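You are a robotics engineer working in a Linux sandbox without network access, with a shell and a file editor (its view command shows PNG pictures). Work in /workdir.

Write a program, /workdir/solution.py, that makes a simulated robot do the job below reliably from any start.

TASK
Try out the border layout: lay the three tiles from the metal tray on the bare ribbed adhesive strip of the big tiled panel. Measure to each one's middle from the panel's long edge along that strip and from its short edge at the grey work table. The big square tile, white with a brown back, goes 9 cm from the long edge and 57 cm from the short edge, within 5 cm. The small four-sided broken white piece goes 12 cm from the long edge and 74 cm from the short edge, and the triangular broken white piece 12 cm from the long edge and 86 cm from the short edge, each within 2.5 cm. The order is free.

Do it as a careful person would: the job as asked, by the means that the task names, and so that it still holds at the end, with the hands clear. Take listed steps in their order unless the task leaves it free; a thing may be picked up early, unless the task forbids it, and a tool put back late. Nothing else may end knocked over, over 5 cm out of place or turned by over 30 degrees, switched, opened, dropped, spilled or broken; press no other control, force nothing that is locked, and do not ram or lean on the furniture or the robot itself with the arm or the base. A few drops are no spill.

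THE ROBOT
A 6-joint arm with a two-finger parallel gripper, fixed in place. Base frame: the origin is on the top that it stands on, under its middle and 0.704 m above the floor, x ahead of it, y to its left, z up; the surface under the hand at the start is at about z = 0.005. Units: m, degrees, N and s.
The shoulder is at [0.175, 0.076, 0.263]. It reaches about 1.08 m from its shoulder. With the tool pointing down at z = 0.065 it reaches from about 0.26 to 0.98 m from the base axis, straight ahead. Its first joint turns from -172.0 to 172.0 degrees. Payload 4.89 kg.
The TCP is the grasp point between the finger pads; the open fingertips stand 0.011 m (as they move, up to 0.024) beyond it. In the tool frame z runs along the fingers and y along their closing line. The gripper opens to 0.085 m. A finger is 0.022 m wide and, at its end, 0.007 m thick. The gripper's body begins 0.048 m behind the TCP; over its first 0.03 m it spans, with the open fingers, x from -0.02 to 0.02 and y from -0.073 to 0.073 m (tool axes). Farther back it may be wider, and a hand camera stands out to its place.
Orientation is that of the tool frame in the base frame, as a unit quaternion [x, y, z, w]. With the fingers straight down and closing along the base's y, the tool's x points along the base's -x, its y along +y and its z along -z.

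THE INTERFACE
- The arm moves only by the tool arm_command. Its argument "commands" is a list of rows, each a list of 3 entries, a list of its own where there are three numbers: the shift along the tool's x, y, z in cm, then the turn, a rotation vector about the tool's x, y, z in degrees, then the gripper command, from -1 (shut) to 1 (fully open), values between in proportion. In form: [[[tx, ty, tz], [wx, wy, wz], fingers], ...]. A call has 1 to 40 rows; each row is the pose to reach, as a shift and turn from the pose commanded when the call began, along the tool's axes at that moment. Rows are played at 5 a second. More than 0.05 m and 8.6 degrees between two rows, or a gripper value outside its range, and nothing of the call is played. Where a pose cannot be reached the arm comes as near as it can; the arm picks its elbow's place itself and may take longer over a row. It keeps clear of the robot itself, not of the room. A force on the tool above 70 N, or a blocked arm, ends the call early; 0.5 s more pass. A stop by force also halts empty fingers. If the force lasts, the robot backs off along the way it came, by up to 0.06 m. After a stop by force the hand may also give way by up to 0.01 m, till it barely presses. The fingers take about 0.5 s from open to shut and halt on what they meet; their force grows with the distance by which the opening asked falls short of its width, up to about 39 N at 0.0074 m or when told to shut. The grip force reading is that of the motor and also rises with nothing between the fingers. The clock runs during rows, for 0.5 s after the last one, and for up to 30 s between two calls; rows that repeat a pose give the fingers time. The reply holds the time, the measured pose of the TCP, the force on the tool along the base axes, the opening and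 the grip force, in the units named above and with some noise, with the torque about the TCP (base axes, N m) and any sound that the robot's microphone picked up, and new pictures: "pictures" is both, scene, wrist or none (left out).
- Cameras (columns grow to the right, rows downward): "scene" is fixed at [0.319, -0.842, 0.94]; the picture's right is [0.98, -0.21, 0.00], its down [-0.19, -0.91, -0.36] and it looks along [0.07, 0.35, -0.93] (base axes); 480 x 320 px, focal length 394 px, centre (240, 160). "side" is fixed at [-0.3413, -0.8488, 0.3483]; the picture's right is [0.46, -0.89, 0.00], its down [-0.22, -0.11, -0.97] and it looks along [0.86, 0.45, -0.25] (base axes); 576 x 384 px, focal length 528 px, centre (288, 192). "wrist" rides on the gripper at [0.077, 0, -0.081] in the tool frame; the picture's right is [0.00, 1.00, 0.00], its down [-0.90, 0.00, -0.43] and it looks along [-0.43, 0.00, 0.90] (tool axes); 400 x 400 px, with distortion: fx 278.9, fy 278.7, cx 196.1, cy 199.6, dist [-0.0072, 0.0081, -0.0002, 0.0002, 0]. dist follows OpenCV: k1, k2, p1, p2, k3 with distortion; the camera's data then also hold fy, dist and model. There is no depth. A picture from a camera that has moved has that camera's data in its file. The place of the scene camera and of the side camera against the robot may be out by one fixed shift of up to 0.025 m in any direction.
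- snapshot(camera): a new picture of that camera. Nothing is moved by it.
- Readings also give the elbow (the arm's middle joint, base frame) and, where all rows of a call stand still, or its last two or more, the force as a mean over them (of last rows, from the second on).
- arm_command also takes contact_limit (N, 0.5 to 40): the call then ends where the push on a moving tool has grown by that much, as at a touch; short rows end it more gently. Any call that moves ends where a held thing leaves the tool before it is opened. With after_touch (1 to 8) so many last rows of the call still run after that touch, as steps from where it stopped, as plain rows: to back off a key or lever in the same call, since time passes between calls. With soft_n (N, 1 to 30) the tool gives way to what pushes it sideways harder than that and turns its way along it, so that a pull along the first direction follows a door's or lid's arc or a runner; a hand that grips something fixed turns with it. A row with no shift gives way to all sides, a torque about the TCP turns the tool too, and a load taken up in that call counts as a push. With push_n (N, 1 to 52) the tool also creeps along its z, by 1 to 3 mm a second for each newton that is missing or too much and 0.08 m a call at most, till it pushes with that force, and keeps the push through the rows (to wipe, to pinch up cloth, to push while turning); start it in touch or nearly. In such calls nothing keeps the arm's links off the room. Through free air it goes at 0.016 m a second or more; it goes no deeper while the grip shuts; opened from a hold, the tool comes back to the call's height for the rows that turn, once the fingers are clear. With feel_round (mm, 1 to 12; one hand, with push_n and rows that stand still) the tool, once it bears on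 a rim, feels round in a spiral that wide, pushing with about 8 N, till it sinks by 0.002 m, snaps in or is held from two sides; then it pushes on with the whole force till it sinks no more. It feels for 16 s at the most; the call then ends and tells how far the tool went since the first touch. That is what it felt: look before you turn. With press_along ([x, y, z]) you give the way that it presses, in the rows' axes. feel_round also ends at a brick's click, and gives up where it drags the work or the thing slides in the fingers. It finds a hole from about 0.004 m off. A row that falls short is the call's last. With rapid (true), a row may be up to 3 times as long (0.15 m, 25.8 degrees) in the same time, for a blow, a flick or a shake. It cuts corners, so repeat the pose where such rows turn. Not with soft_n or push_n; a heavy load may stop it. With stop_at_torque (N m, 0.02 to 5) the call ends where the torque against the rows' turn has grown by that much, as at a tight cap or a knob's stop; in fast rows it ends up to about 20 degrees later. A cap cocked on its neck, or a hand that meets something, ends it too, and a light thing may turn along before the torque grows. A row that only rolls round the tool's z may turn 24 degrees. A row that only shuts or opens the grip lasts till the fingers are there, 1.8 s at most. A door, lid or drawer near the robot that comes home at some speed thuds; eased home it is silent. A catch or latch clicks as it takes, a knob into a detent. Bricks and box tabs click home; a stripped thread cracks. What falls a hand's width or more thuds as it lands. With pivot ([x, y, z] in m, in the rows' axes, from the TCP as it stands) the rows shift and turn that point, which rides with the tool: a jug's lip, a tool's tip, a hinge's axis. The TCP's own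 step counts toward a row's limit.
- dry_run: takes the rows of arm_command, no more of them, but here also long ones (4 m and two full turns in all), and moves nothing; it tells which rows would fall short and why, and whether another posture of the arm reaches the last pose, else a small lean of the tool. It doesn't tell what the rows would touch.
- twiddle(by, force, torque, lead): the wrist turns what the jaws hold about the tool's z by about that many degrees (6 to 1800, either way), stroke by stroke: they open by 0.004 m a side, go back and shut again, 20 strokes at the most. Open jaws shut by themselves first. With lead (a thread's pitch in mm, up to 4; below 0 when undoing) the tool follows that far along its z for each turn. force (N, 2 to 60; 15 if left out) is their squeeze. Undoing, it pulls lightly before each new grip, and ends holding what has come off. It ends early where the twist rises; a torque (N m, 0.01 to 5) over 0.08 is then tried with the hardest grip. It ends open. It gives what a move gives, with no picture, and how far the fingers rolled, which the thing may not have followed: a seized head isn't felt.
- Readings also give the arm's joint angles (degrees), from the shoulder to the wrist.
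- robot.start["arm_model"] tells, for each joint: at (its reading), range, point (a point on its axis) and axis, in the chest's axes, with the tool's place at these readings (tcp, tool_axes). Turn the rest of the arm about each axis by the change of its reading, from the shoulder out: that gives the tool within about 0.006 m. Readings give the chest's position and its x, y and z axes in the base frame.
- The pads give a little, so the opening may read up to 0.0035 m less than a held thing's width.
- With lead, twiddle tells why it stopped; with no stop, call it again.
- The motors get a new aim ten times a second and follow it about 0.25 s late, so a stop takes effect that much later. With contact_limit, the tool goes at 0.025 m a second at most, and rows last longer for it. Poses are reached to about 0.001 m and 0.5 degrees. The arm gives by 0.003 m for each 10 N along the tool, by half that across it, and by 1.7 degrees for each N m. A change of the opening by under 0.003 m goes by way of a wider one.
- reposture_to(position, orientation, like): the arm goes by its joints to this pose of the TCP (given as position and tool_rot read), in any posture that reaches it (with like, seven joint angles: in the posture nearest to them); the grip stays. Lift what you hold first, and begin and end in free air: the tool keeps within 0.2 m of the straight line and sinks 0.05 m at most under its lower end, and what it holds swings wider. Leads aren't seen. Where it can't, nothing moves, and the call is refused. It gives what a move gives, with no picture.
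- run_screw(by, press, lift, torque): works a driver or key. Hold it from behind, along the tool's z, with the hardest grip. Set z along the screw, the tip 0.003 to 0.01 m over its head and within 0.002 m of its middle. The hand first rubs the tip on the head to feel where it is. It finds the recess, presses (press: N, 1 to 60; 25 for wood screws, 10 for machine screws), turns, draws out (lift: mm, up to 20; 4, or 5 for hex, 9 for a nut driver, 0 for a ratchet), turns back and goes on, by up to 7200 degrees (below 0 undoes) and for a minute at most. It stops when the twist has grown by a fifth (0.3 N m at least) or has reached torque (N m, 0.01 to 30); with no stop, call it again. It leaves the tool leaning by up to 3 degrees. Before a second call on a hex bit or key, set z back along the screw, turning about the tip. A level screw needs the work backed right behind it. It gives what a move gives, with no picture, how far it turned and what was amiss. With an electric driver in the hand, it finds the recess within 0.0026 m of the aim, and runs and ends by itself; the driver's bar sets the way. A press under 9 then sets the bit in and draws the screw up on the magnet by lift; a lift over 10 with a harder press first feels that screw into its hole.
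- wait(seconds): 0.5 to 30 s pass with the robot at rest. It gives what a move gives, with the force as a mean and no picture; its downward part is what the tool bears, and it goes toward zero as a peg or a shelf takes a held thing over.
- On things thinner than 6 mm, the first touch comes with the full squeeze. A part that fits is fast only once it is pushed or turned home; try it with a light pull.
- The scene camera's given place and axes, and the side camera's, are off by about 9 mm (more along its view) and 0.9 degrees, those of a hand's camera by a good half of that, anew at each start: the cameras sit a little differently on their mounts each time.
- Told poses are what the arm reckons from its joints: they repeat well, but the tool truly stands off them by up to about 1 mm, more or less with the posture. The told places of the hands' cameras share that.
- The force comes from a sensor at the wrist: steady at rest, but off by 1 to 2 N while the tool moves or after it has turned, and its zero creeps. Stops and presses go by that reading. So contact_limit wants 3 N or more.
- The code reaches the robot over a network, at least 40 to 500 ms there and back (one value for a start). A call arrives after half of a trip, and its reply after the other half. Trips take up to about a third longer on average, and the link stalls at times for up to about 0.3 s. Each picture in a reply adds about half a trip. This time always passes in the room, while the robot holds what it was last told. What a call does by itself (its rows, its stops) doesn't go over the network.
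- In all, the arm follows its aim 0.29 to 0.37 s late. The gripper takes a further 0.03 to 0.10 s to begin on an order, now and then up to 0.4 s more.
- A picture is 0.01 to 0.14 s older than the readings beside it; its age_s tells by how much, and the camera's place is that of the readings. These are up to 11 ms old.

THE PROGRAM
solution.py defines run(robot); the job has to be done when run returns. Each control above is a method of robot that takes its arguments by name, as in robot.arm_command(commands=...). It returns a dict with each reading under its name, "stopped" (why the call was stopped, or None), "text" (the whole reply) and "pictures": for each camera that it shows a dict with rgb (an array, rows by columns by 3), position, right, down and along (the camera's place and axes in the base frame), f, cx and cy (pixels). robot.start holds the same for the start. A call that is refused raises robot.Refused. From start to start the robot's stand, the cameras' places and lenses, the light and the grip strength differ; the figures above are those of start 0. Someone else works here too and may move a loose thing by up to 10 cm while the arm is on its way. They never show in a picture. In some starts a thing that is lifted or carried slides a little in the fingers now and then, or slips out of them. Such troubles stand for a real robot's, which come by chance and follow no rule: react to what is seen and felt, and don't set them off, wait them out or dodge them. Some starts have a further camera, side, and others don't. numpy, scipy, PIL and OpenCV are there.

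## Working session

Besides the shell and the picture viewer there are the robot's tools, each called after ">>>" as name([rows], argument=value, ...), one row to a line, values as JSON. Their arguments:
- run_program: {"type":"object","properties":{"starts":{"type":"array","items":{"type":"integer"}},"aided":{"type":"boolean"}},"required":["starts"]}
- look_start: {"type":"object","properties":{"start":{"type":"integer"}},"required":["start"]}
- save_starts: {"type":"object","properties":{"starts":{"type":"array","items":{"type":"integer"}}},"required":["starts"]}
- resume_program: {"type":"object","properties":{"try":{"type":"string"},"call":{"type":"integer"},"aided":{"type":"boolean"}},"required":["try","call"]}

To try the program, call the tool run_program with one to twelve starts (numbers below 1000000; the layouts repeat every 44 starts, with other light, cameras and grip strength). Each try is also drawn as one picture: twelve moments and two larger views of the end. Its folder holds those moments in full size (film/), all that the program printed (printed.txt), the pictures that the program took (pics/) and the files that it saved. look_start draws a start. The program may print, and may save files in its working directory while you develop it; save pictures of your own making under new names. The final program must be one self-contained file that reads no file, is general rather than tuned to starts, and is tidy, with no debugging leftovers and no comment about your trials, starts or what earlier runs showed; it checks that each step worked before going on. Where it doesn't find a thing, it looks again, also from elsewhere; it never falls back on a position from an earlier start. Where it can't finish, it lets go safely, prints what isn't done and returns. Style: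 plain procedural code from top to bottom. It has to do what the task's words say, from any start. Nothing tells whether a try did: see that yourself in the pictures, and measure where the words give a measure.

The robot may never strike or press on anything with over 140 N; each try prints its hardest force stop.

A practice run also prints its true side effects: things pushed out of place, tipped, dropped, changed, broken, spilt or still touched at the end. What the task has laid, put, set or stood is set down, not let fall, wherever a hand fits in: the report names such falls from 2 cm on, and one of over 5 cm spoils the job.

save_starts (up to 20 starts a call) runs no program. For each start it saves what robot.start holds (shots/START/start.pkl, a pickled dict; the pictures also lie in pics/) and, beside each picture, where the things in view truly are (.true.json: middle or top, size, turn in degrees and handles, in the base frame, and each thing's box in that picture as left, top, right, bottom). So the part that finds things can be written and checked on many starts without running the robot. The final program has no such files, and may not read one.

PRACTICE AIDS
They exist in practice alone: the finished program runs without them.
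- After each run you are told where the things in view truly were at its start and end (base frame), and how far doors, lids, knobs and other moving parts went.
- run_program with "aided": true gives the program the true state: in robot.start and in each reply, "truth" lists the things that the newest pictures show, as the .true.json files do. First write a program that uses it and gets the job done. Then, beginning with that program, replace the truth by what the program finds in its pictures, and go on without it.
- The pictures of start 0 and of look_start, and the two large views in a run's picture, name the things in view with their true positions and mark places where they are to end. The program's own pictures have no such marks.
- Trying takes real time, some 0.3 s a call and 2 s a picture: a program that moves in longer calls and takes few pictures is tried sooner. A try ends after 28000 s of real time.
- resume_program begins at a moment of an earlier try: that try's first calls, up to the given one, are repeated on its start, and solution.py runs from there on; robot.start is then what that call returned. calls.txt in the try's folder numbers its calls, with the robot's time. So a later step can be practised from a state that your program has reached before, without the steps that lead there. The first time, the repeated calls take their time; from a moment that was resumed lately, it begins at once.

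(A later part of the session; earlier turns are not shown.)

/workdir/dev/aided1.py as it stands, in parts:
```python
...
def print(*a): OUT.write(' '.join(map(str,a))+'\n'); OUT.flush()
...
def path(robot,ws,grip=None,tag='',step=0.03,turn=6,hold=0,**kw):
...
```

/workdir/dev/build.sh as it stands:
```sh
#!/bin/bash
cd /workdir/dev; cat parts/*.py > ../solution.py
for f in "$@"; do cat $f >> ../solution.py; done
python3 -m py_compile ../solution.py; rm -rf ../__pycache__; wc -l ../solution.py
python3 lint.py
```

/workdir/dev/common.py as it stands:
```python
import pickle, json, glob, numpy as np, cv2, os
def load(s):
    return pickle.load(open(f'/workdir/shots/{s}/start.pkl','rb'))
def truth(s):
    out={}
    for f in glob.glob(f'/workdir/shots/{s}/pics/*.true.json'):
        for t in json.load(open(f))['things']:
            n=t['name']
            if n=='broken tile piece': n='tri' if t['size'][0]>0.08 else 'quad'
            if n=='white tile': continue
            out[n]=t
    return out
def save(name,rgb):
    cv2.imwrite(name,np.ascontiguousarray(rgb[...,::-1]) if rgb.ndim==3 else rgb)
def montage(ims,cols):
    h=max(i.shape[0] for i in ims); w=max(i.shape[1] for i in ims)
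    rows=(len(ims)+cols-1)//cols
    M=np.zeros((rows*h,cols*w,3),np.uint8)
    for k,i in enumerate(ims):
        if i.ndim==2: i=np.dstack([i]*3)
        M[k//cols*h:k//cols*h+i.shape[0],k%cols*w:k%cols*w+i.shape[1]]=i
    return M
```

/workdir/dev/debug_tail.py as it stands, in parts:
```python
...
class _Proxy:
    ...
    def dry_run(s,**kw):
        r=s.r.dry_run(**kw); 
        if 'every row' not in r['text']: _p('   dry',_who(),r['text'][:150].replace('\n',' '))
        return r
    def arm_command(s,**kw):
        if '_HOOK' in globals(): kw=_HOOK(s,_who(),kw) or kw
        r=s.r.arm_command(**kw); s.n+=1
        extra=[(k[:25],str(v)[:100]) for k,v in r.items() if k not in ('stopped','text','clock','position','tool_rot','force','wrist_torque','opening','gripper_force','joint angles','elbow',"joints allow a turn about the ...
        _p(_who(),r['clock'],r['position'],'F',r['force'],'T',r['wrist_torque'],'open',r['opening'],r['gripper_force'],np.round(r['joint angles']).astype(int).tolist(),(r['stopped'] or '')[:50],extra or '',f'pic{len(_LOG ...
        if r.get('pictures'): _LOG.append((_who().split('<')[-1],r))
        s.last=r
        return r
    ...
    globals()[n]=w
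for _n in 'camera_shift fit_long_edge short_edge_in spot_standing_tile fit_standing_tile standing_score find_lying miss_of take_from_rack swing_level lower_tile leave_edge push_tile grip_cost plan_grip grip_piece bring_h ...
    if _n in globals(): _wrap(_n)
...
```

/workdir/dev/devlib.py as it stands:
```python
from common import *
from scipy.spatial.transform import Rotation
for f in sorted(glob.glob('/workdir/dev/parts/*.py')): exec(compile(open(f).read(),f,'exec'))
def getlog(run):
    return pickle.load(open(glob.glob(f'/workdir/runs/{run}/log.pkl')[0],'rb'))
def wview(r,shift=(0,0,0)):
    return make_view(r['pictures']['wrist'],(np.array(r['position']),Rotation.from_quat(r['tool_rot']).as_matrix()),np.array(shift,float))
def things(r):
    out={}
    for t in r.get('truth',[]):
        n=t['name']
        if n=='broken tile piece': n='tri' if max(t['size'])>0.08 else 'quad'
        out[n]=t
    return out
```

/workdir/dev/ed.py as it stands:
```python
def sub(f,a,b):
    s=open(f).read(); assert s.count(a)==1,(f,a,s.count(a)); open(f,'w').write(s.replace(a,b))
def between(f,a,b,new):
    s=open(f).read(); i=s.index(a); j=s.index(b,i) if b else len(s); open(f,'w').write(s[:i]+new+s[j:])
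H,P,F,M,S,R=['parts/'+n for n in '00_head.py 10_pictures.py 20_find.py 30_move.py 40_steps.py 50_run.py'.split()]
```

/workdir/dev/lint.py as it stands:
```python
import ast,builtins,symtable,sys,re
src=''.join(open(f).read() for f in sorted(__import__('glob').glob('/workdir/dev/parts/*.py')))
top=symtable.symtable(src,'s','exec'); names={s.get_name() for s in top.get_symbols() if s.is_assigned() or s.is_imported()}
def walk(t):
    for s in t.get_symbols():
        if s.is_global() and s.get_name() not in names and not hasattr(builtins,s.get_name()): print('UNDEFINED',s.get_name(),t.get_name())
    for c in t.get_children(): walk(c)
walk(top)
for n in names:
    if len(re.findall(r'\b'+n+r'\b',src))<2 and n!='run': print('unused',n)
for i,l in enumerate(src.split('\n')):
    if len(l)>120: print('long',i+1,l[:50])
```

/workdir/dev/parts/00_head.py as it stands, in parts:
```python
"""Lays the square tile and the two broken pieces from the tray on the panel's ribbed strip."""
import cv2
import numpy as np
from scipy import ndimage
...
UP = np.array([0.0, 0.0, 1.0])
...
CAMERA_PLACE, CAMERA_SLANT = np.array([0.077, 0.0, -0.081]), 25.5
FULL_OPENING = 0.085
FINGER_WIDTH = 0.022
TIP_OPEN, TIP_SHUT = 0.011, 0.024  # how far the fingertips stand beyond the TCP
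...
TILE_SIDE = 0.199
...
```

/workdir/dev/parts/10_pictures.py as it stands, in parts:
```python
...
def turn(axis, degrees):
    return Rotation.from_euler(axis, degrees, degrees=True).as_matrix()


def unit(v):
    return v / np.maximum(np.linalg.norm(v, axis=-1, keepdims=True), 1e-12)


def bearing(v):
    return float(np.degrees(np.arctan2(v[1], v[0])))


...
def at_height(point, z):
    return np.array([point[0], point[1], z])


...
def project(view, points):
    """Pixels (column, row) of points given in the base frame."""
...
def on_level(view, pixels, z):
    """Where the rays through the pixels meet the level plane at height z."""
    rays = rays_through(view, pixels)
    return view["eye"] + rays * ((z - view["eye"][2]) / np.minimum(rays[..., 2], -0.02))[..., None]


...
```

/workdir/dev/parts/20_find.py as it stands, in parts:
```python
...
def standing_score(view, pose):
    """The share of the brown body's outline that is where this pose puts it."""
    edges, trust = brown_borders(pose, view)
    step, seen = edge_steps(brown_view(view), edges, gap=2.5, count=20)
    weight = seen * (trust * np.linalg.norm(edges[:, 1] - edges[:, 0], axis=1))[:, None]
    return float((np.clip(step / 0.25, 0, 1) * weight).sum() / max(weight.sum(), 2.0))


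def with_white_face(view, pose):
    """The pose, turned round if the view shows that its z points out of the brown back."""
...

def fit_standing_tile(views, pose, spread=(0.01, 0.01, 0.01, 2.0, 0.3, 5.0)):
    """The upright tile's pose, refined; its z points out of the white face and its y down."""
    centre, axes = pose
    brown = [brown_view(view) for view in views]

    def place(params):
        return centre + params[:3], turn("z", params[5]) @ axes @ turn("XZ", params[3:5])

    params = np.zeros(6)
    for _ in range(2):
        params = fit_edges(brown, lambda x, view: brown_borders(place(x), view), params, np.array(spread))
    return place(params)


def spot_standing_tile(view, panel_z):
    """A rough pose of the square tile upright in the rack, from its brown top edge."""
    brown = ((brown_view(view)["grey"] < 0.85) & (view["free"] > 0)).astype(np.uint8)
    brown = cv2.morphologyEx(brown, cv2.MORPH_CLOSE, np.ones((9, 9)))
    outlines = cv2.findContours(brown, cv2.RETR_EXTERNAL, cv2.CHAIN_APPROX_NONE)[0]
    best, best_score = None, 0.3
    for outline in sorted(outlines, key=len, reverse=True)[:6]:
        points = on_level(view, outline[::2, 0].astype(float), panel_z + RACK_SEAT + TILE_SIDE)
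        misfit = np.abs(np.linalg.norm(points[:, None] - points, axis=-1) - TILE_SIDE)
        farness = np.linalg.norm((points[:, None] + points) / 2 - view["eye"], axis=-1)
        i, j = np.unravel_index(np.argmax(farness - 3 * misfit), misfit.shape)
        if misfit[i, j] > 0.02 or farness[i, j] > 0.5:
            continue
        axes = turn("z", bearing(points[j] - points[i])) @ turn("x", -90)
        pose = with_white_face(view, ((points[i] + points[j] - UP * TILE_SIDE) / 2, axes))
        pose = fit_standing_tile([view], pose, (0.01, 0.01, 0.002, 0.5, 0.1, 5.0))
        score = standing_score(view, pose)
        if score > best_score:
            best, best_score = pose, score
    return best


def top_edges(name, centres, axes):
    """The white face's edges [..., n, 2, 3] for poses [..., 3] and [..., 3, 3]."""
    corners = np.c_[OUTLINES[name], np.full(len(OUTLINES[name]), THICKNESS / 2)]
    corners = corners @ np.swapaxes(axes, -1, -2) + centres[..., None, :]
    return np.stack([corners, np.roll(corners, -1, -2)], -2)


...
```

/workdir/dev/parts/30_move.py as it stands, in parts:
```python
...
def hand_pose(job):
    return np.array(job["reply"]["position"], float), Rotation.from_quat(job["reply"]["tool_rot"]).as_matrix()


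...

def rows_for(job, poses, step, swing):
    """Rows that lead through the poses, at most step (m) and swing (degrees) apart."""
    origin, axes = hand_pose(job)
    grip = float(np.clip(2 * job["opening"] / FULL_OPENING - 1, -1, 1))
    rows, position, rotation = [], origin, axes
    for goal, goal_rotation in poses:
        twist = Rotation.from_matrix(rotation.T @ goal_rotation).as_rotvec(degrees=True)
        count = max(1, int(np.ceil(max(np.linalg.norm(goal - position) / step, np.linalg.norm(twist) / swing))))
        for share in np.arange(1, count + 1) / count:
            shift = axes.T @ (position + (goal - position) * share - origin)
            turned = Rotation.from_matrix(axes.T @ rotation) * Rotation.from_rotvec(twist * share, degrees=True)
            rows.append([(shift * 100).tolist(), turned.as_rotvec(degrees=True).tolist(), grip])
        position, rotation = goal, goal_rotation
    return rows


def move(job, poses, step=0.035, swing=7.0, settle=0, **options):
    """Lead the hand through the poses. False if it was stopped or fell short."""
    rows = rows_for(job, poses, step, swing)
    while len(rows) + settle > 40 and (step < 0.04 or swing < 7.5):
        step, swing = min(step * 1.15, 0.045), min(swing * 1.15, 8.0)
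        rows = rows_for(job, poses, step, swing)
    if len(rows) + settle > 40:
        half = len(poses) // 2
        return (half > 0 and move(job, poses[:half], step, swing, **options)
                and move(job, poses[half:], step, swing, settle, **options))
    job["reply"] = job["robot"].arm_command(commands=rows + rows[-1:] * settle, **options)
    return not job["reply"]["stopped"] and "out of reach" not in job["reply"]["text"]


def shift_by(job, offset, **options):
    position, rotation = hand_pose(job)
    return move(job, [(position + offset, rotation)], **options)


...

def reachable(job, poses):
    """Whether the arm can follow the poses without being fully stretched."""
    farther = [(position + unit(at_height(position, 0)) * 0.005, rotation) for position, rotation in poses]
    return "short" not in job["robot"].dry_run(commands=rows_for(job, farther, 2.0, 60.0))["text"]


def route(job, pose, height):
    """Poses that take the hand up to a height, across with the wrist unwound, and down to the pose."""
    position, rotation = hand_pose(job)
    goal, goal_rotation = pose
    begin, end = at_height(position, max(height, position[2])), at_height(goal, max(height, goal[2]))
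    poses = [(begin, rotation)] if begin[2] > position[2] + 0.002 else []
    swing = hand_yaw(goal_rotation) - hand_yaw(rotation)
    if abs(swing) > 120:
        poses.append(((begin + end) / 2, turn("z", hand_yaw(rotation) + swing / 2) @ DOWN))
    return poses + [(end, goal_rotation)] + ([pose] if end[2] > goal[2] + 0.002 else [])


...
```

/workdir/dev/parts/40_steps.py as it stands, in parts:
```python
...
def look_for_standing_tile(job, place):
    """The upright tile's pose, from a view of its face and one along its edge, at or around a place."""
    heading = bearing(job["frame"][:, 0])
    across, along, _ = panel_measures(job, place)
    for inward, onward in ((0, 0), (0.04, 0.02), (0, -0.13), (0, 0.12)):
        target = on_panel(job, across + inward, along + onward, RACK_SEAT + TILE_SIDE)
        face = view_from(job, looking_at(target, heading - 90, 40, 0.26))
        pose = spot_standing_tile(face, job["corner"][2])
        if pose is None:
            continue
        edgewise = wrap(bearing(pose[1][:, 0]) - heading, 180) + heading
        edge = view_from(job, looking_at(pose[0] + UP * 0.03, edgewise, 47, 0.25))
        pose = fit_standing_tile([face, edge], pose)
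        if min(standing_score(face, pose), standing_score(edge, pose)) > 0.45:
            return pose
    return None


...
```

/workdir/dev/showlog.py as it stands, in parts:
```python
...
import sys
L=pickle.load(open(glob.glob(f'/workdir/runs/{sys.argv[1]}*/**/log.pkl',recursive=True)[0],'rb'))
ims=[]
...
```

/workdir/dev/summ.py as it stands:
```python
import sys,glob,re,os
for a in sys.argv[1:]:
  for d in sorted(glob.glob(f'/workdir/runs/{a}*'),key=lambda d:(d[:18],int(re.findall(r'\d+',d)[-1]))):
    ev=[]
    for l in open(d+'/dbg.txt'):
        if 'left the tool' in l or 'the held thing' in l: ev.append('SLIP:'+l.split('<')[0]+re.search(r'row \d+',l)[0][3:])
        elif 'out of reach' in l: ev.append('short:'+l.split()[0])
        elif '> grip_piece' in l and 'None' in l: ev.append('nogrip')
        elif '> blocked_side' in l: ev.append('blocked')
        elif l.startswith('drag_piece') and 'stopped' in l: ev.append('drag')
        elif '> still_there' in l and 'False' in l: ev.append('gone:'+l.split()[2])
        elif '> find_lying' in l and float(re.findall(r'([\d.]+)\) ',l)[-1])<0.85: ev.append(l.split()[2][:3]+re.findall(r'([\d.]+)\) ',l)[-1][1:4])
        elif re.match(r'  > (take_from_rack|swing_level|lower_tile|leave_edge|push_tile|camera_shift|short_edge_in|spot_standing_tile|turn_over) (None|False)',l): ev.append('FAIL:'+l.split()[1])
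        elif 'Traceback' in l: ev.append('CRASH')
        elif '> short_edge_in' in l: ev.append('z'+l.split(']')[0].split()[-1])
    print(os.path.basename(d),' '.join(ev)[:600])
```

>>> run_program(starts=[0,2,3,5,6,8], aided=true)

```text
start 0: the program ran to its end; ended at 110 s after 49 calls; force stops 0; side effects: none; picture: runs/012_start0/film.png
truly, at the start (base frame, m): square white tile middle [0.58, -0.675, 0.124], turned -99.0 degrees; third border spot on the panel top [0.286, -0.506, 0.005], turned -180.0 degrees; broken tile piece middle [0.587, -0.545, 0.02], turned 180.0 degrees; tiled panel middle [1.023, -1.172, -0.007], turned -180.0 degrees; broken tile piece middle [0.495, -0.533, 0.02], turned 180.0 degrees; tile behind the corner tile middle [0.541, -0.304, 0.008], turned -180.0 degrees; white tile middle [0.541, -0.506, 0.008], turned -180.0 degrees; front right corner tile middle [0.541, -0.102, 0.008], turned -180.0 degrees; side tray middle [0.58, -0.65, 0.04], turned -90.0 degrees; white tile middle [0.541, -0.709, 0.008], turned 180.0 degrees
truly, at the end (base frame, m): square white tile middle [0.253, -0.51, 0.008], turned 179.0 degrees; third border spot on the panel top [0.286, -0.506, 0.005], turned -180.0 degrees; broken tile piece middle [0.588, -0.545, 0.02], turned 180.0 degrees; tiled panel middle [1.023, -1.172, -0.007], turned -180.0 degrees; broken tile piece middle [0.495, -0.532, 0.02], turned 180.0 degrees; white tile middle [0.541, -0.506, 0.008], turned -180.0 degrees; white tile middle [0.541, -0.709, 0.008], turned 180.0 degrees; side tray middle [0.58, -0.65, 0.04], turned -90.0 degrees; tile behind the corner tile middle [0.541, -0.304, 0.008], turned -180.0 degrees
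Not done: the square tile does not lie at its place.
Not done: the four-sided piece does not lie at its place.
Not done: the triangular piece does not lie at its place.

start 2: the program ran to its end; ended at 107 s after 50 calls; force stops 0; side effects: none; picture: runs/012_start2/film.png
truly, at the start (base frame, m): square white tile middle [0.53, -0.725, 0.124], turned -99.0 degrees; third border spot on the panel top [0.236, -0.556, 0.005], turned 180.0 degrees; broken tile piece middle [0.537, -0.595, 0.02], turned 180.0 degrees; tiled panel middle [0.972, -1.222, -0.007], turned 180.0 degrees; broken tile piece middle [0.445, -0.583, 0.02], turned 180.0 degrees
truly, at the end (base frame, m): square white tile middle [0.178, -0.56, 0.008], turned -178.0 degrees; third border spot on the panel top [0.236, -0.556, 0.005], turned 180.0 degrees; broken tile piece middle [0.537, -0.595, 0.02], turned 180.0 degrees; tiled panel middle [0.972, -1.222, -0.007], turned 180.0 degrees; broken tile piece middle [0.445, -0.583, 0.02], turned 180.0 degrees; white tile middle [0.491, -0.557, 0.008], turned 180.0 degrees; white tile middle [0.491, -0.759, 0.008], turned 180.0 degrees; side tray middle [0.53, -0.7, 0.04], turned -90.0 degrees; tile behind the corner tile middle [0.491, -0.354, 0.008], turned -180.0 degrees
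Not done: the square tile does not lie at its place.
Not done: the four-sided piece does not lie at its place.
Not done: the triangular piece does not lie at its place.

start 3: the program ran to its end; ended at 122 s after 51 calls; force stops 0; side effects: none; picture: runs/012_start3/film.png
truly, at the start (base frame, m): square white tile middle [0.58, -0.675, 0.124], turned -99.0 degrees; third border spot on the panel top [0.286, -0.506, 0.005], turned -180.0 degrees; broken tile piece middle [0.587, -0.545, 0.02], turned 180.0 degrees; tiled panel middle [1.023, -1.172, -0.007], turned -180.0 degrees; broken tile piece middle [0.495, -0.533, 0.02], turned 180.0 degrees
truly, at the end (base frame, m): square white tile middle [0.227, -0.506, 0.008], turned -176.0 degrees; third border spot on the panel top [0.286, -0.506, 0.005], turned -180.0 degrees; broken tile piece middle [0.588, -0.544, 0.02], turned 180.0 degrees; tiled panel middle [1.023, -1.172, -0.007], turned -180.0 degrees; broken tile piece middle [0.495, -0.532, 0.02], turned 180.0 degrees; white tile middle [0.541, -0.506, 0.008], turned -180.0 degrees; white tile middle [0.541, -0.709, 0.008], turned 180.0 degrees; side tray middle [0.58, -0.649, 0.04], turned -90.0 degrees; tile behind the corner tile middle [0.541, -0.304, 0.008], turned -180.0 degrees
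Not done: the square tile does not lie at its place.
Not done: the four-sided piece does not lie at its place.
Not done: the triangular piece does not lie at its place.

start 5: the program ran to its end; ended at 63 s after 34 calls; force stops 0; side effects: none; picture: runs/012_start5/film.png
truly, at the start (base frame, m): square white tile middle [0.53, -0.725, 0.124], turned -99.0 degrees; third border spot on the panel top [0.236, -0.556, 0.005], turned -180.0 degrees; broken tile piece middle [0.537, -0.595, 0.02], turned 180.0 degrees; tiled panel middle [0.973, -1.222, -0.007], turned -180.0 degrees; broken tile piece middle [0.445, -0.583, 0.02], turned 180.0 degrees; tile behind the corner tile middle [0.491, -0.354, 0.008], turned -180.0 degrees; front right corner tile middle [0.491, -0.152, 0.008], turned -180.0 degrees; white tile middle [0.491, -0.556, 0.008], turned -180.0 degrees
truly, at the end (base frame, m): square white tile middle [0.397, -0.637, 0.046], turned 98.0 degrees; broken tile piece middle [0.538, -0.595, 0.02], turned -180.0 degrees; tiled panel middle [0.973, -1.222, -0.007], turned -180.0 degrees; broken tile piece middle [0.445, -0.583, 0.02], turned -180.0 degrees; white tile middle [0.491, -0.556, 0.008], turned -180.0 degrees; white tile middle [0.491, -0.759, 0.008], turned 180.0 degrees; side tray middle [0.53, -0.7, 0.04], turned -90.0 degrees; tile behind the corner tile middle [0.491, -0.354, 0.008], turned -180.0 degrees
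Not done: the square tile does not lie at its place.
Not done: the four-sided piece does not lie at its place.
Not done: the triangular piece does not lie at its place.

start 6: the program ran to its end; ended at 121 s after 59 calls; force stops 0; side effects: none; picture: runs/012_start6/film.png
truly, at the start (base frame, m): square white tile middle [0.58, -0.675, 0.124], turned -99.0 degrees; third border spot on the panel top [0.286, -0.506, 0.005], turned 180.0 degrees; broken tile piece middle [0.587, -0.545, 0.02], turned 180.0 degrees; tiled panel middle [1.022, -1.172, -0.007], turned 180.0 degrees; broken tile piece middle [0.495, -0.533, 0.02], turned 180.0 degrees
truly, at the end (base frame, m): square white tile middle [0.228, -0.527, 0.009], turned 172.0 degrees; third border spot on the panel top [0.286, -0.506, 0.005], turned 180.0 degrees; broken tile piece middle [0.587, -0.545, 0.02], turned 180.0 degrees; tiled panel middle [1.022, -1.172, -0.007], turned 180.0 degrees; broken tile piece middle [0.495, -0.533, 0.02], turned 180.0 degrees; white tile middle [0.541, -0.507, 0.008], turned 180.0 degrees; white tile middle [0.541, -0.709, 0.008], turned 180.0 degrees; side tray middle [0.58, -0.65, 0.04], turned -90.0 degrees; tile behind the corner tile middle [0.541, -0.304, 0.008], turned -180.0 degrees
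Not done: the square tile does not lie at its place.
Not done: the four-sided piece does not lie at its place.
Not done: the triangular piece does not lie at its place.

start 8: the program ran to its end; ended at 110 s after 49 calls; force stops 0; side effects: none; picture: runs/012_start8/film.png
truly, at the start (base frame, m): square white tile middle [0.53, -0.725, 0.124], turned -99.0 degrees; third border spot on the panel top [0.236, -0.556, 0.005], turned -180.0 degrees; broken tile piece middle [0.537, -0.595, 0.02], turned 180.0 degrees; tiled panel middle [0.973, -1.222, -0.007], turned -180.0 degrees; broken tile piece middle [0.445, -0.583, 0.02], turned 180.0 degrees
truly, at the end (base frame, m): square white tile middle [0.187, -0.569, 0.008], turned 176.0 degrees; third border spot on the panel top [0.236, -0.556, 0.005], turned -180.0 degrees; broken tile piece middle [0.538, -0.595, 0.02], turned -180.0 degrees; tiled panel middle [0.973, -1.222, -0.007], turned -180.0 degrees; broken tile piece middle [0.445, -0.583, 0.02], turned -180.0 degrees; white tile middle [0.491, -0.556, 0.008], turned -180.0 degrees; white tile middle [0.491, -0.759, 0.008], turned 180.0 degrees; side tray middle [0.53, -0.7, 0.04], turned -90.0 degrees; tile behind the corner tile middle [0.491, -0.354, 0.008], turned -180.0 degrees
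Not done: the square tile does not lie at its place.
Not done: the four-sided piece does not lie at its place.
Not done: the triangular piece does not lie at its place.
```

```bash
cd /workdir/dev; python3 summ.py 012; cat > t13.py <<'E'
from devlib import *
import sys
ims=[]
for d in sorted(glob.glob(f'/workdir/runs/{sys.argv[1]}*')):
    L=getlog(os.path.basename(d)); r=L[6][1]; t=things(r).get('square white tile'); print(d[-7:],t and (t['centre'],t['size']))
    im=r['pictures']['wrist']['rgb'].copy(); cv2.putText(im,d[-7:],(5,15),0,.5,(255,0,0),1); ims.append(im[:300])
save('log.png',montage(ims,3))
E
python3 t13.py 012
```

```text
012_start0 z0.0002 FAIL:swing_level
012_start2 short:view_from<measure_long_edge z-0.0014 FAIL:swing_level
012_start3 z0.0012 FAIL:swing_level FAIL:spot_standing_tile
012_start5 z0.0003 FAIL:swing_level FAIL:spot_standing_tile FAIL:spot_standing_tile FAIL:spot_standing_tile FAIL:spot_standing_tile
012_start6 z-0.0009 FAIL:swing_level FAIL:spot_standing_tile
012_start8 z0.0017 FAIL:swing_level
_start0 ([0.562, -0.675, 0.124], [0.199, 0.199, 0.008])
_start2 ([0.53, -0.725, 0.124], [0.199, 0.199, 0.008])
_start3 ([0.529, -0.675, 0.126], [0.199, 0.199, 0.008])
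_start5 ([0.397, -0.637, 0.046], [0.199, 0.199, 0.008])
_start6 ([0.403, -0.674, 0.124], [0.199, 0.199, 0.008])
_start8 ([0.301, -0.725, 0.118], [0.199, 0.199, 0.008])
```

View /workdir/dev/log.png

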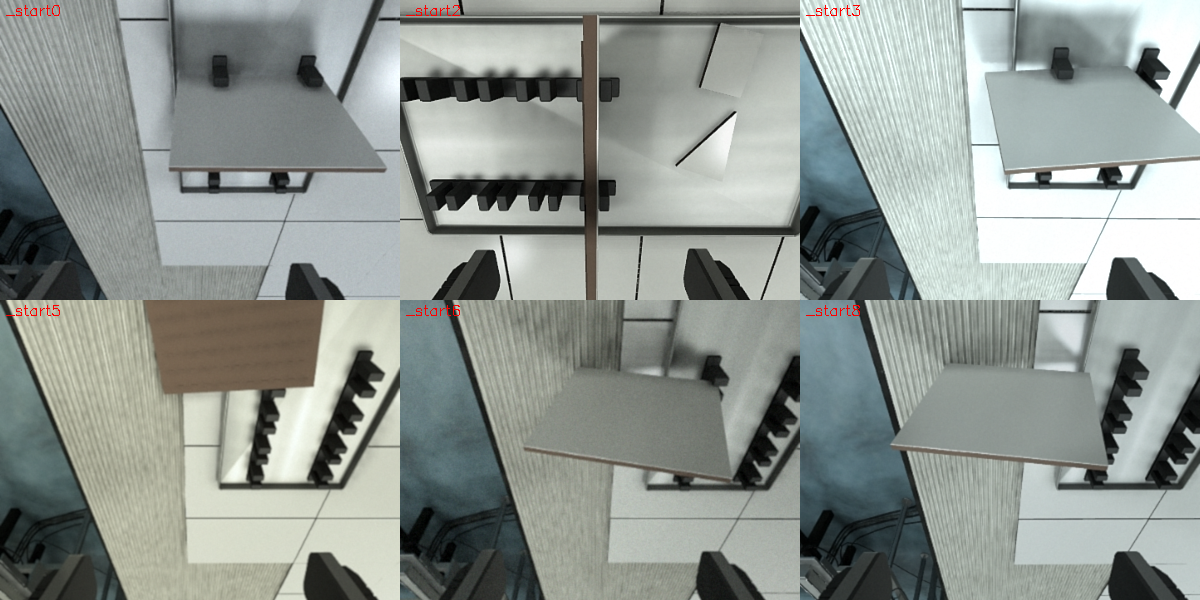

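```bash
cd /workdir/dev; head -4 ../runs/012_start2/dbg.txt | cut -c1-330; head -3 ../runs/010_start26/dbg.txt | cut -c1-200; cat > t14.py <<'E'
from devlib import *
import re
np.set_printoptions(suppress=True,precision=1)
for run in '012_start0 012_start3 012_start6 012_start8 012_start2'.split():
    L=getlog(run); txt=open(f'/workdir/runs/{run}/dbg.txt').read()
    shift=np.array([float(x) for x in re.findall(r'camera_shift \[(.*?)\]',txt)[-1].split()])
    for i,(t,r) in enumerate(L):
        if t=='take_from_rack':
            f,e,c=(wview(L[k][1],shift) for k in (i-2,i-1,i)); T=np.array(things(r)['square white tile']['centre'])
            p=spot_standing_tile(f,0.0046)
            for sp in ((0.01,0.01,0.01,2.0,0.3,5.0),(0.01,0.01,0.01,2.0,5,5.0)):
                q=fit_standing_tile([f,e],p,sp); q=fit_standing_tile([f,e],q,sp)
                k=fit_standing_tile([c], q, (0.001, 0.001, 0.0001, 0.1, 0.01, 1.0))
                print(run,i,(q[0]-T)*1000,'roll,lean,yaw',np.degrees([q[1][2,0],q[1][2,2],q[1][1,0]]),round(standing_score(f,q),2),round(standing_score(e,q),2),(k[0]-T)*1000,round(standing_score(c,k),2))
E
python3 t14.py
```

```text
view_from<measure_long_edge 1.8 [-0.1178, -0.7295, 0.2762] F [-0.2, -0.3, -0.7] T [0.02, -0.03, 0.05] open 0.0851 0.1 [-114, 37, 0, 66, 102, 90, -114]  [('out of reach, approached ', "row 2 (row 2: the arm would meet the robot's body; short by 0.014 m and 0.0 degrees)")] pic0
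view_from<measure_long_edge 3.1 [-0.1179, -0.7295, 0.2762] F [-0.4, -0.4, -0.3] T [0.04, -0.06, 0.02] open 0.0851 0.1 [-114, 37, 0, 65, 102, 90, -114]   pic1
view_from<measure_long_edge 6.9 [0.2092, -0.6193, 0.2549] F [-0.8, 0.1, -0.9] T [-0.01, -0.11, 0.01] open 0.0851 0.2 [-89, 23, 0, 91, 114, 90, -89]   pic2
  > camera_shift [ 0.0034  0.002  -0.0097] 0.1s
rise<view_from 1.4 [-0.2059, -0.7481, 0.2555] F [0.1, -0.4, 0.2] T [0.07, 0.01, -0.03] open 0.0853 0.1 [-119, 44, 0, 56, 100, 90, -119]   
   dry reachable<view_from would fall short: row 1 (row 1: the arm would meet the robot's body; short by 0.259 m and 0.0 degrees; another posture of the arm reaches the last pos
view_from<measure_long_edge 5.3 [0.022, -0.6197, 0.2546] F [0.2, 0.4, 0.0] T [-0.05, 0.03, -0.01] open 0.0853 0.1 [-106, 21, 0, 94, 115, 90, -106]   pic0
012_start0 5 [-0.6 -0.4 -0.9] roll,lean,yaw [ 0.   0.1 -0.5] 0.99 0.93 [ 1.2  0.7 -0.6] 1.0
012_start0 5 [-0.5 -0.5 -0.9] roll,lean,yaw [ 0.1  0.1 -0.5] 0.99 0.93 [ 1.4  0.6 -0.8] 1.0
012_start0 8 [ 1.2 -0.2 -1.1] roll,lean,yaw [-0.1  0.2 -1. ] 0.99 0.98 [ 3.1  1.  -1.1] 1.0
012_start0 8 [ 1.2 -0.1 -1.2] roll,lean,yaw [-0.1  0.3 -1. ] 0.99 0.98 [ 3.4  1.  -1.2] 1.0
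012_start3 5 [ 0.2 -0.2 -2. ] roll,lean,yaw [ 0.2 -0.2  0.1] 0.99 1.0 [ 2.4 -0.1 -2. ] 1.0
012_start3 5 [ 0.2 -0.  -2. ] roll,lean,yaw [ 0.2 -0.2  0.2] 0.99 1.0 [ 2.4  0.  -2. ] 1.0
012_start3 9 [ 5.5  2.7 -8.2] roll,lean,yaw [-2.   4.3  4.6] 0.99 0.59 [ 7.6  2.5 -8.2] 0.54
012_start3 9 [ 5.5  2.7 -8.2] roll,lean,yaw [-2.   4.3  4.6] 0.99 0.59 [ 7.5  2.5 -8.2] 0.55
012_start6 5 [ 1.1 -0.4 -2.3] roll,lean,yaw [-0.5 -0.1 -0.3] 0.99 1.0 [ 1.4  0.1 -2.3] 0.99
012_start6 5 [ 0.8 -0.5 -1.8] roll,lean,yaw [-1.  -0.1 -0.3] 0.99 1.0 [ 0.3 -0.  -1.3] 1.0
012_start6 13 [-12.1  -1.5  -6. ] roll,lean,yaw [ 0.4 -0.6 -2.2] 0.7 0.7 [-12.4  -0.6  -6. ] 0.97
012_start6 13 [-3.2  1.2 -7.7] roll,lean,yaw [ 9.7  1.1 -1.3] 0.76 0.82 [-4.4  2.3 -7.7] 0.99
012_start8 5 [-0.5 -0.5  0.2] roll,lean,yaw [ 0.6 -0.1  0.2] 0.99 1.0 [0.1 0.3 0.2] 1.0
012_start8 5 [-0.6 -0.5  0.1] roll,lean,yaw [ 0.6 -0.1  0.2] 0.99 1.0 [0.2 0.3 0.1] 1.0
012_start8 8 [ 0.2 -0.4  0.7] roll,lean,yaw [ 9.7  0.4 -0.2] 0.99 0.89 [1.  0.3 0.7] 1.0
012_start8 8 [ 0.3 -0.5  0.6] roll,lean,yaw [ 9.7  0.3 -0.2] 0.99 0.9 [1.1 0.3 0.6] 1.0
012_start2 6 [-1.   0.1 -1.4] roll,lean,yaw [ 0.3 -0.2  0.5] 1.0 1.0 [ 0.3 -0.4 -1.2] 1.0
012_start2 6 [-1.1  0.  -1.4] roll,lean,yaw [ 0.3 -0.2  0.5] 0.99 1.0 [ 0.3 -0.4 -1.3] 1.0
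012_start2 9 [ 2.7  2.3 -3.6] roll,lean,yaw [-1.8  2.1  3. ] 0.99 0.78 [ 2.6  3.7 -2.6] 1.0
012_start2 9 [ 2.7  2.4 -3.6] roll,lean,yaw [-1.8  2.1  3. ] 0.99 0.79 [ 2.5  3.7 -2.6] 1.0
```

```bash
cd /workdir/dev; python3 - <<'E'
from ed import *
between(M,'def rows_for','def shift_by','''def rows_for(job, poses, step, swing):
    """Rows that lead through the poses, at most step (m) and swing (degrees) apart."""
    origin, axes = hand_pose(job)
    grip = float(np.clip(2 * job["opening"] / FULL_OPENING - 1, -1, 1))
    rows, position, rotation = [], origin, axes
    for goal, goal_rotation in poses:
        twist = Rotation.from_matrix(rotation.T @ goal_rotation).as_rotvec(degrees=True)
        count = max(1, int(np.ceil(max(np.linalg.norm(goal - position) / step, np.linalg.norm(twist) / swing))))
        for share in np.arange(1, count + 1) / count:
            shift = axes.T @ (position + (goal - position) * share - origin)
            turned = Rotation.from_matrix(axes.T @ rotation) * Rotation.from_rotvec(twist * share, degrees=True)
            rows.append([(shift * 100).tolist(), turned.as_rotvec(degrees=True).tolist(), grip])
        position, rotation = goal, goal_rotation
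    return rows


def move(job, poses, step=0.035, swing=7.0, settle=0, **options):
    """Lead the hand through the poses. False if it was stopped or fell short."""
    rows = rows_for(job, poses, step, swing)
    while len(rows) + settle > MOST_ROWS and (step < 0.04 or swing < 7.5):
        step, swing = min(step * 1.15, 0.045), min(swing * 1.15, 8.0)
        rows = rows_for(job, poses, step, swing)
    if len(rows) + settle > MOST_ROWS:
        half = len(poses) // 2
        return (half > 0 and move(job, poses[:half], step, swing, **options)
                and move(job, poses[half:], step, swing, settle, **options))
    job["reply"] = job["robot"].arm_command(commands=rows + rows[-1:] * settle, **options)
    return not job["reply"]["stopped"] and "out of reach" not in job["reply"]["text"]


''')
between(M,'def reachable','def route','''def reachable(job, poses):
    """Whether the arm can follow the poses without being fully stretched."""
    farther = [(position + unit(at_height(position, 0)) * 0.005, rotation) for position, rotation in poses]
    for step in (0.02, 0.04, 0.08, 2.0):
        rows = rows_for(job, farther, step, 45.0)
        if len(rows) <= MOST_ROWS:
            break
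    return "short" not in job["robot"].dry_run(commands=rows)["text"]


''')
sub(H,"FULL_OPENING = 0.085\n","MOST_ROWS = 40\nFULL_OPENING = 0.085\n")
sub(F,"spread=(0.01, 0.01, 0.01, 2.0, 0.3, 5.0)","spread=(0.01, 0.01, 0.01, 2.0, 3.0, 5.0)")
sub(F,'''        axes = turn("z", bearing(points[j] - points[i])) @ turn("x", -90)
        pose = with_white_face(view, ((points[i] + points[j] - UP * TILE_SIDE) / 2, axes))
''','''        pose = with_white_face(view, hanging_from(points[i], points[j]))
''')
sub(F,'def spot_standing_tile','''def hanging_from(first, second):
    """The pose of the upright square tile that has these top corners."""
    way = unit(second - first)
    normal = unit(np.cross(UP, way))
    down = np.cross(normal, way)
    return (first + second + down * TILE_SIDE) / 2, np.stack([way, down, normal], 1)


def spot_standing_tile''')
sub(F,'def top_edges','''def measure_standing_tile(views, rough):
    """The upright tile's pose that suits all views best; the first view leaves its corners' heights open."""
    centre, axes = rough
    corners = [centre + axes @ [side, -1, 0] * TILE_SIDE / 2 for side in (-1, 1)]
    best, best_score = None, 0.6
    for rises in itertools.product((0.0, 0.012, -0.012, -0.024), repeat=2):
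        ends = [on_level(views[0], project(views[0], corner), corner[2] + up) for corner, up in zip(corners, rises)]
        pose = fit_standing_tile(views, hanging_from(*ends))
        score = min(standing_score(view, pose) for view in views)
        if score > best_score:
            best, best_score = pose, score
        if score > 0.92:
            break
    return best


def top_edges''')
sub(H,"import cv2\n","import itertools\n\nimport cv2\n")
sub(S,'''        pose = fit_standing_tile([face, edge], pose)
        if min(standing_score(face, pose), standing_score(edge, pose)) > 0.45:
''','''        pose = measure_standing_tile([face, edge], pose)
        if pose is not None:
''')
sub('debug_tail.py','fit_standing_tile standing_score','measure_standing_tile')
sub('t14.py',"for sp in ((0.01,0.01,0.01,2.0,0.3,5.0),(0.01,0.01,0.01,2.0,5,5.0)):\n                q=fit_standing_tile([f,e],p,sp); q=fit_standing_tile([f,e],q,sp)","for sp in [0]:\n                q=measure_standing_tile([f,e],p)")
E
time python3 t14.py; ./build.sh debug_tail.py
```

```text
012_start0 5 [-0.5 -0.4 -0.9] roll,lean,yaw [ 0.1  0.1 -0.5] 0.99 0.94 [ 1.2  0.7 -0.6] 1.0
012_start0 8 [ 1.2 -0.1 -1.1] roll,lean,yaw [-0.1  0.2 -1. ] 0.99 0.99 [ 3.3  1.1 -1.2] 1.0
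012_start3 5 [ 0.2 -0.1 -2.1] roll,lean,yaw [ 0.2 -0.2  0.1] 0.99 1.0 [ 2.4 -0.1 -2.1] 1.0
012_start3 9 [ 0.3  0.7 -1.3] roll,lean,yaw [-6.5  0.2  0.9] 0.99 1.0 [ 2.3  0.9 -1.3] 1.0
012_start6 5 [ 0.9 -0.5 -1.8] roll,lean,yaw [-1.  -0.1 -0.3] 0.99 1.0 [-0.   0.  -1.1] 1.0
012_start6 13 [-3.4 -0.3 -7.4] roll,lean,yaw [ 9.3  0.3 -1.4] 0.79 0.78 [ 0.7  0.8 -7.4] 0.97
012_start8 5 [-0.6 -0.5  0.1] roll,lean,yaw [ 0.6 -0.1  0.2] 0.99 1.0 [0.2 0.3 0.1] 1.0
012_start8 8 [-0.7 -0.6 -0.4] roll,lean,yaw [ 8.4  0.5 -0.7] 0.99 0.94 [ 3.9  0.7 -0.4] 1.0
012_start2 6 [-1.   0.1 -1.4] roll,lean,yaw [ 0.4 -0.2  0.5] 0.99 1.0 [ 0.4 -0.4 -1.3] 1.0
012_start2 9 [ 0.5  0.9 -1.1] roll,lean,yaw [-3.3  0.2  1.2] 0.99 1.0 [ 0.7  1.5 -0.4] 1.0
1172 ../solution.py
long 460     reach = ((middles - view["eye"]) * normals).su
long 947     failed = [number for what, number, place in jo
real	0m20.506s
user	0m20.614s
sys	0m0.092s
```

>>> run_program(starts=[101,102,103,104,105,106,107,108,109,110,111,112])

```text
start 101: the program ran to its end; ended at 326 s after 163 calls; force stops 0; side effects: none; picture: runs/013_start101/film.png
truly, at the start (base frame, m): square white tile middle [0.53, -0.775, 0.124], turned -99.0 degrees; third border spot on the panel top [0.236, -0.606, 0.005], turned 180.0 degrees; broken tile piece middle [0.537, -0.645, 0.02], turned 180.0 degrees; tiled panel middle [0.972, -1.272, -0.007], turned 180.0 degrees; broken tile piece middle [0.445, -0.633, 0.02], turned 180.0 degrees
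truly, at the end (base frame, m): square white tile middle [0.214, -0.61, 0.008], turned -180.0 degrees; third border spot on the panel top [0.236, -0.606, 0.005], turned 180.0 degrees; broken tile piece middle [0.243, -0.904, 0.008], turned -142.0 degrees; tiled panel middle [0.972, -1.272, -0.007], turned 180.0 degrees; broken tile piece middle [0.245, -0.785, 0.008], turned -177.0 degrees; white tile middle [0.491, -0.607, 0.008], turned 180.0 degrees

start 102: the program ran to its end; ended at 256 s after 125 calls; force stops 0; side effects: none; picture: runs/013_start102/film.png
truly, at the start (base frame, m): square white tile middle [0.53, -0.725, 0.124], turned -99.0 degrees; third border spot on the panel top [0.236, -0.556, 0.005], turned -180.0 degrees; broken tile piece middle [0.537, -0.595, 0.02], turned 180.0 degrees; tiled panel middle [0.973, -1.222, -0.007], turned -180.0 degrees; broken tile piece middle [0.445, -0.583, 0.02], turned 180.0 degrees; front right corner tile middle [0.491, -0.152, 0.008], turned -180.0 degrees; tile behind the corner tile middle [0.491, -0.354, 0.008], turned -180.0 degrees; white tile middle [0.491, -0.556, 0.008], turned -180.0 degrees; tiling sponge middle [0.425, 0.12, 0.023]
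truly, at the end (base frame, m): square white tile middle [0.212, -0.563, 0.008], turned 180.0 degrees; third border spot on the panel top [0.236, -0.556, 0.005], turned -180.0 degrees; broken tile piece middle [0.243, -0.853, 0.008], turned 180.0 degrees; tiled panel middle [0.973, -1.222, -0.007], turned -180.0 degrees; broken tile piece middle [0.244, -0.732, 0.008], turned -179.0 degrees; white tile middle [0.491, -0.556, 0.008], turned -180.0 degrees; white tile middle [0.491, -0.759, 0.008], turned 180.0 degrees

start 103: the program ran to its end; ended at 211 s after 103 calls; force stops 0; side effects: none; picture: runs/013_start103/film.png
truly, at the start (base frame, m): square white tile middle [0.58, -0.675, 0.124], turned -99.0 degrees; third border spot on the panel top [0.286, -0.506, 0.005], turned -180.0 degrees; broken tile piece middle [0.587, -0.545, 0.02], turned 180.0 degrees; tiled panel middle [1.023, -1.172, -0.007], turned -180.0 degrees; broken tile piece middle [0.495, -0.533, 0.02], turned 180.0 degrees; white tile middle [0.541, -0.506, 0.008], turned -180.0 degrees
truly, at the end (base frame, m): square white tile middle [0.263, -0.513, 0.008], turned -180.0 degrees; third border spot on the panel top [0.286, -0.506, 0.005], turned -180.0 degrees; broken tile piece middle [0.295, -0.805, 0.008], turned 180.0 degrees; tiled panel middle [1.023, -1.172, -0.007], turned -180.0 degrees; broken tile piece middle [0.294, -0.686, 0.008], turned 180.0 degrees; white tile middle [0.541, -0.506, 0.008], turned -180.0 degrees; white tile middle [0.541, -0.709, 0.008], turned 180.0 degrees

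start 104: the program ran to its end; ended at 263 s after 125 calls; force stops 0; side effects: none; picture: runs/013_start104/film.png
truly, at the start (base frame, m): square white tile middle [0.53, -0.775, 0.124], turned -99.0 degrees; third border spot on the panel top [0.236, -0.606, 0.005], turned -180.0 degrees; broken tile piece middle [0.537, -0.645, 0.02], turned 180.0 degrees; tiled panel middle [0.973, -1.272, -0.007], turned -180.0 degrees; broken tile piece middle [0.445, -0.633, 0.02], turned 180.0 degrees
truly, at the end (base frame, m): square white tile middle [0.212, -0.612, 0.008], turned -180.0 degrees; third border spot on the panel top [0.236, -0.606, 0.005], turned -180.0 degrees; broken tile piece middle [0.243, -0.903, 0.008], turned 180.0 degrees; tiled panel middle [0.973, -1.272, -0.007], turned -180.0 degrees; broken tile piece middle [0.244, -0.784, 0.008], turned 180.0 degrees; white tile middle [0.491, -0.606, 0.008], turned -180.0 degrees

start 105: the program ran to its end; ended at 215 s after 103 calls; force stops 0; side effects: none; picture: runs/013_start105/film.png
truly, at the start (base frame, m): square white tile middle [0.53, -0.725, 0.124], turned -99.0 degrees; third border spot on the panel top [0.236, -0.556, 0.005], turned 180.0 degrees; broken tile piece middle [0.537, -0.595, 0.02], turned 180.0 degrees; tiled panel middle [0.972, -1.222, -0.007], turned 180.0 degrees; broken tile piece middle [0.445, -0.583, 0.02], turned 180.0 degrees
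truly, at the end (base frame, m): square white tile middle [0.216, -0.565, 0.008], turned -180.0 degrees; third border spot on the panel top [0.236, -0.556, 0.005], turned 180.0 degrees; broken tile piece middle [0.247, -0.854, 0.008], turned 180.0 degrees; tiled panel middle [0.972, -1.222, -0.007], turned 180.0 degrees; broken tile piece middle [0.247, -0.735, 0.008], turned 180.0 degrees; white tile middle [0.491, -0.557, 0.008], turned 180.0 degrees; white tile middle [0.491, -0.759, 0.008], turned 180.0 degrees

start 106: the program ran to its end; ended at 229 s after 122 calls; force stops 0; side effects: none; picture: runs/013_start106/film.png
truly, at the start (base frame, m): square white tile middle [0.58, -0.675, 0.124], turned -99.0 degrees; third border spot on the panel top [0.286, -0.506, 0.005], turned -180.0 degrees; broken tile piece middle [0.587, -0.545, 0.02], turned 180.0 degrees; tiled panel middle [1.023, -1.172, -0.007], turned -180.0 degrees; broken tile piece middle [0.495, -0.533, 0.02], turned 180.0 degrees
truly, at the end (base frame, m): square white tile middle [0.263, -0.513, 0.008], turned 180.0 degrees; third border spot on the panel top [0.286, -0.506, 0.005], turned -180.0 degrees; broken tile piece middle [0.294, -0.803, 0.008], turned 180.0 degrees; tiled panel middle [1.023, -1.172, -0.007], turned -180.0 degrees; broken tile piece middle [0.295, -0.683, 0.008], turned 179.0 degrees; white tile middle [0.541, -0.506, 0.008], turned -180.0 degrees

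start 107: the program ran to its end; ended at 296 s after 134 calls; force stops 0; side effects: none; picture: runs/013_start107/film.png
truly, at the start (base frame, m): square white tile middle [0.53, -0.775, 0.124], turned -99.0 degrees; third border spot on the panel top [0.236, -0.606, 0.005], turned 180.0 degrees; broken tile piece middle [0.537, -0.645, 0.02], turned 180.0 degrees; tiled panel middle [0.972, -1.272, -0.007], turned 180.0 degrees; broken tile piece middle [0.445, -0.633, 0.02], turned 180.0 degrees
truly, at the end (base frame, m): square white tile middle [0.212, -0.608, 0.008], turned 179.0 degrees; third border spot on the panel top [0.236, -0.606, 0.005], turned 180.0 degrees; broken tile piece middle [0.243, -0.901, 0.008], turned -180.0 degrees; tiled panel middle [0.972, -1.272, -0.007], turned 180.0 degrees; broken tile piece middle [0.243, -0.782, 0.008], turned 179.0 degrees; white tile middle [0.491, -0.607, 0.008], turned 180.0 degrees

start 108: the program ran to its end; ended at 236 s after 109 calls; force stops 0; side effects: none; picture: runs/013_start108/film.png
truly, at the start (base frame, m): square white tile middle [0.53, -0.725, 0.124], turned -99.0 degrees; third border spot on the panel top [0.236, -0.556, 0.005], turned -180.0 degrees; broken tile piece middle [0.537, -0.595, 0.02], turned 180.0 degrees; tiled panel middle [0.973, -1.222, -0.007], turned -180.0 degrees; broken tile piece middle [0.445, -0.583, 0.02], turned 180.0 degrees
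truly, at the end (base frame, m): square white tile middle [0.218, -0.561, 0.008], turned 179.0 degrees; third border spot on the panel top [0.236, -0.556, 0.005], turned -180.0 degrees; broken tile piece middle [0.249, -0.852, 0.008], turned -179.0 degrees; tiled panel middle [0.973, -1.222, -0.007], turned -180.0 degrees; broken tile piece middle [0.25, -0.733, 0.008], turned 179.0 degrees; white tile middle [0.491, -0.556, 0.008], turned -180.0 degrees; white tile middle [0.491, -0.759, 0.008], turned 180.0 degrees

start 109: the program ran to its end; ended at 233 s after 108 calls; force stops 0; side effects: none; picture: runs/013_start109/film.png
truly, at the start (base frame, m): square white tile middle [0.53, -0.775, 0.124], turned -99.0 degrees; third border spot on the panel top [0.236, -0.606, 0.005], turned 180.0 degrees; broken tile piece middle [0.537, -0.645, 0.02], turned 180.0 degrees; tiled panel middle [0.972, -1.272, -0.007], turned 180.0 degrees; broken tile piece middle [0.445, -0.633, 0.02], turned 180.0 degrees
truly, at the end (base frame, m): square white tile middle [0.213, -0.617, 0.008], turned 179.0 degrees; third border spot on the panel top [0.236, -0.606, 0.005], turned 180.0 degrees; broken tile piece middle [0.245, -0.905, 0.008], turned 180.0 degrees; tiled panel middle [0.972, -1.272, -0.007], turned 180.0 degrees; broken tile piece middle [0.244, -0.784, 0.008], turned -180.0 degrees; white tile middle [0.491, -0.607, 0.008], turned 180.0 degrees; white tile middle [0.491, -0.809, 0.008], turned 180.0 degrees

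start 110: the program ran to its end; ended at 500 s after 219 calls; force stops 0; side effects: none; picture: runs/013_start110/film.png
truly, at the start (base frame, m): square white tile middle [0.53, -0.725, 0.124], turned -99.0 degrees; third border spot on the panel top [0.236, -0.556, 0.005], turned -180.0 degrees; broken tile piece middle [0.537, -0.595, 0.02], turned 180.0 degrees; tiled panel middle [0.973, -1.222, -0.007], turned -180.0 degrees; broken tile piece middle [0.445, -0.583, 0.02], turned 180.0 degrees; white tile middle [0.491, -0.556, 0.008], turned -180.0 degrees; tile behind the corner tile middle [0.491, -0.354, 0.008], turned -180.0 degrees
truly, at the end (base frame, m): square white tile middle [0.174, -0.56, 0.008], turned -180.0 degrees; third border spot on the panel top [0.236, -0.556, 0.005], turned -180.0 degrees; broken tile piece middle [0.241, -0.852, 0.008], turned 180.0 degrees; tiled panel middle [0.973, -1.222, -0.007], turned -180.0 degrees; broken tile piece middle [0.24, -0.733, 0.008], turned 179.0 degrees; white tile middle [0.491, -0.556, 0.008], turned -180.0 degrees
Not done: the square tile does not lie at its place.

start 111: the program ran to its end; ended at 297 s after 139 calls; force stops 0; side effects: none; picture: runs/013_start111/film.png
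truly, at the start (base frame, m): square white tile middle [0.53, -0.775, 0.124], turned -99.0 degrees; third border spot on the panel top [0.236, -0.606, 0.005], turned -180.0 degrees; broken tile piece middle [0.537, -0.645, 0.02], turned 180.0 degrees; tiled panel middle [0.973, -1.272, -0.007], turned -180.0 degrees; broken tile piece middle [0.445, -0.633, 0.02], turned 180.0 degrees
truly, at the end (base frame, m): square white tile middle [0.218, -0.616, 0.008], turned 179.0 degrees; third border spot on the panel top [0.236, -0.606, 0.005], turned -180.0 degrees; broken tile piece middle [0.249, -0.904, 0.008], turned -145.0 degrees; tiled panel middle [0.973, -1.272, -0.007], turned -180.0 degrees; broken tile piece middle [0.25, -0.784, 0.008], turned -180.0 degrees; white tile middle [0.491, -0.606, 0.008], turned -180.0 degrees; white tile middle [0.491, -0.809, 0.008], turned 180.0 degrees

start 112: the program ran to its end; ended at 227 s after 112 calls; force stops 0; side effects: none; picture: runs/013_start112/film.png
truly, at the start (base frame, m): square white tile middle [0.53, -0.725, 0.124], turned -99.0 degrees; third border spot on the panel top [0.236, -0.556, 0.005], turned 180.0 degrees; broken tile piece middle [0.537, -0.595, 0.02], turned 180.0 degrees; tiled panel middle [0.972, -1.222, -0.007], turned 180.0 degrees; broken tile piece middle [0.445, -0.583, 0.02], turned 180.0 degrees
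truly, at the end (base frame, m): square white tile middle [0.196, -0.56, 0.008], turned -147.0 degrees; third border spot on the panel top [0.236, -0.556, 0.005], turned 180.0 degrees; broken tile piece middle [0.246, -0.856, 0.008], turned -180.0 degrees; tiled panel middle [0.972, -1.222, -0.007], turned 180.0 degrees; broken tile piece middle [0.245, -0.736, 0.008], turned -180.0 degrees; white tile middle [0.491, -0.557, 0.008], turned 180.0 degrees; white tile middle [0.491, -0.759, 0.008], turned 180.0 degrees
```

```bash
cd /workdir/dev; python3 summ.py 013
```

```text
013_start101 z0.0003 nogrip SLIP:lay_piece 10 SLIP:lay_piece 14
013_start102 z-0.0013 nogrip
013_start103 z0.0002
013_start104 z0.0004 SLIP:lay_piece 8
013_start105 z0.0011
013_start106 z0.0005 squ.81 short:push_tile<align_square_tile FAIL:push_tile squ.83
013_start107 z0.0003 squ.70 squ.58 squ.76 squ.74 squ.76 fou.82
013_start108 z0.0006 fou.81
013_start109 z-0.0004
013_start110 z-0.0006 squ.00 squ.00 squ.00 squ.48 squ.50 squ.59 squ.55 squ.00 squ.00 squ.00 squ.57 squ.47 squ.66 squ.00 squ.64 squ.61 squ.56
013_start111 z0.0009 nogrip gone:triangular nogrip
013_start112 z0.0002 SLIP:swing_level 12 FAIL:swing_level FAIL:spot_standing_tile FAIL:spot_standing_tile FAIL:spot_standing_tile FAIL:spot_standing_tile
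```

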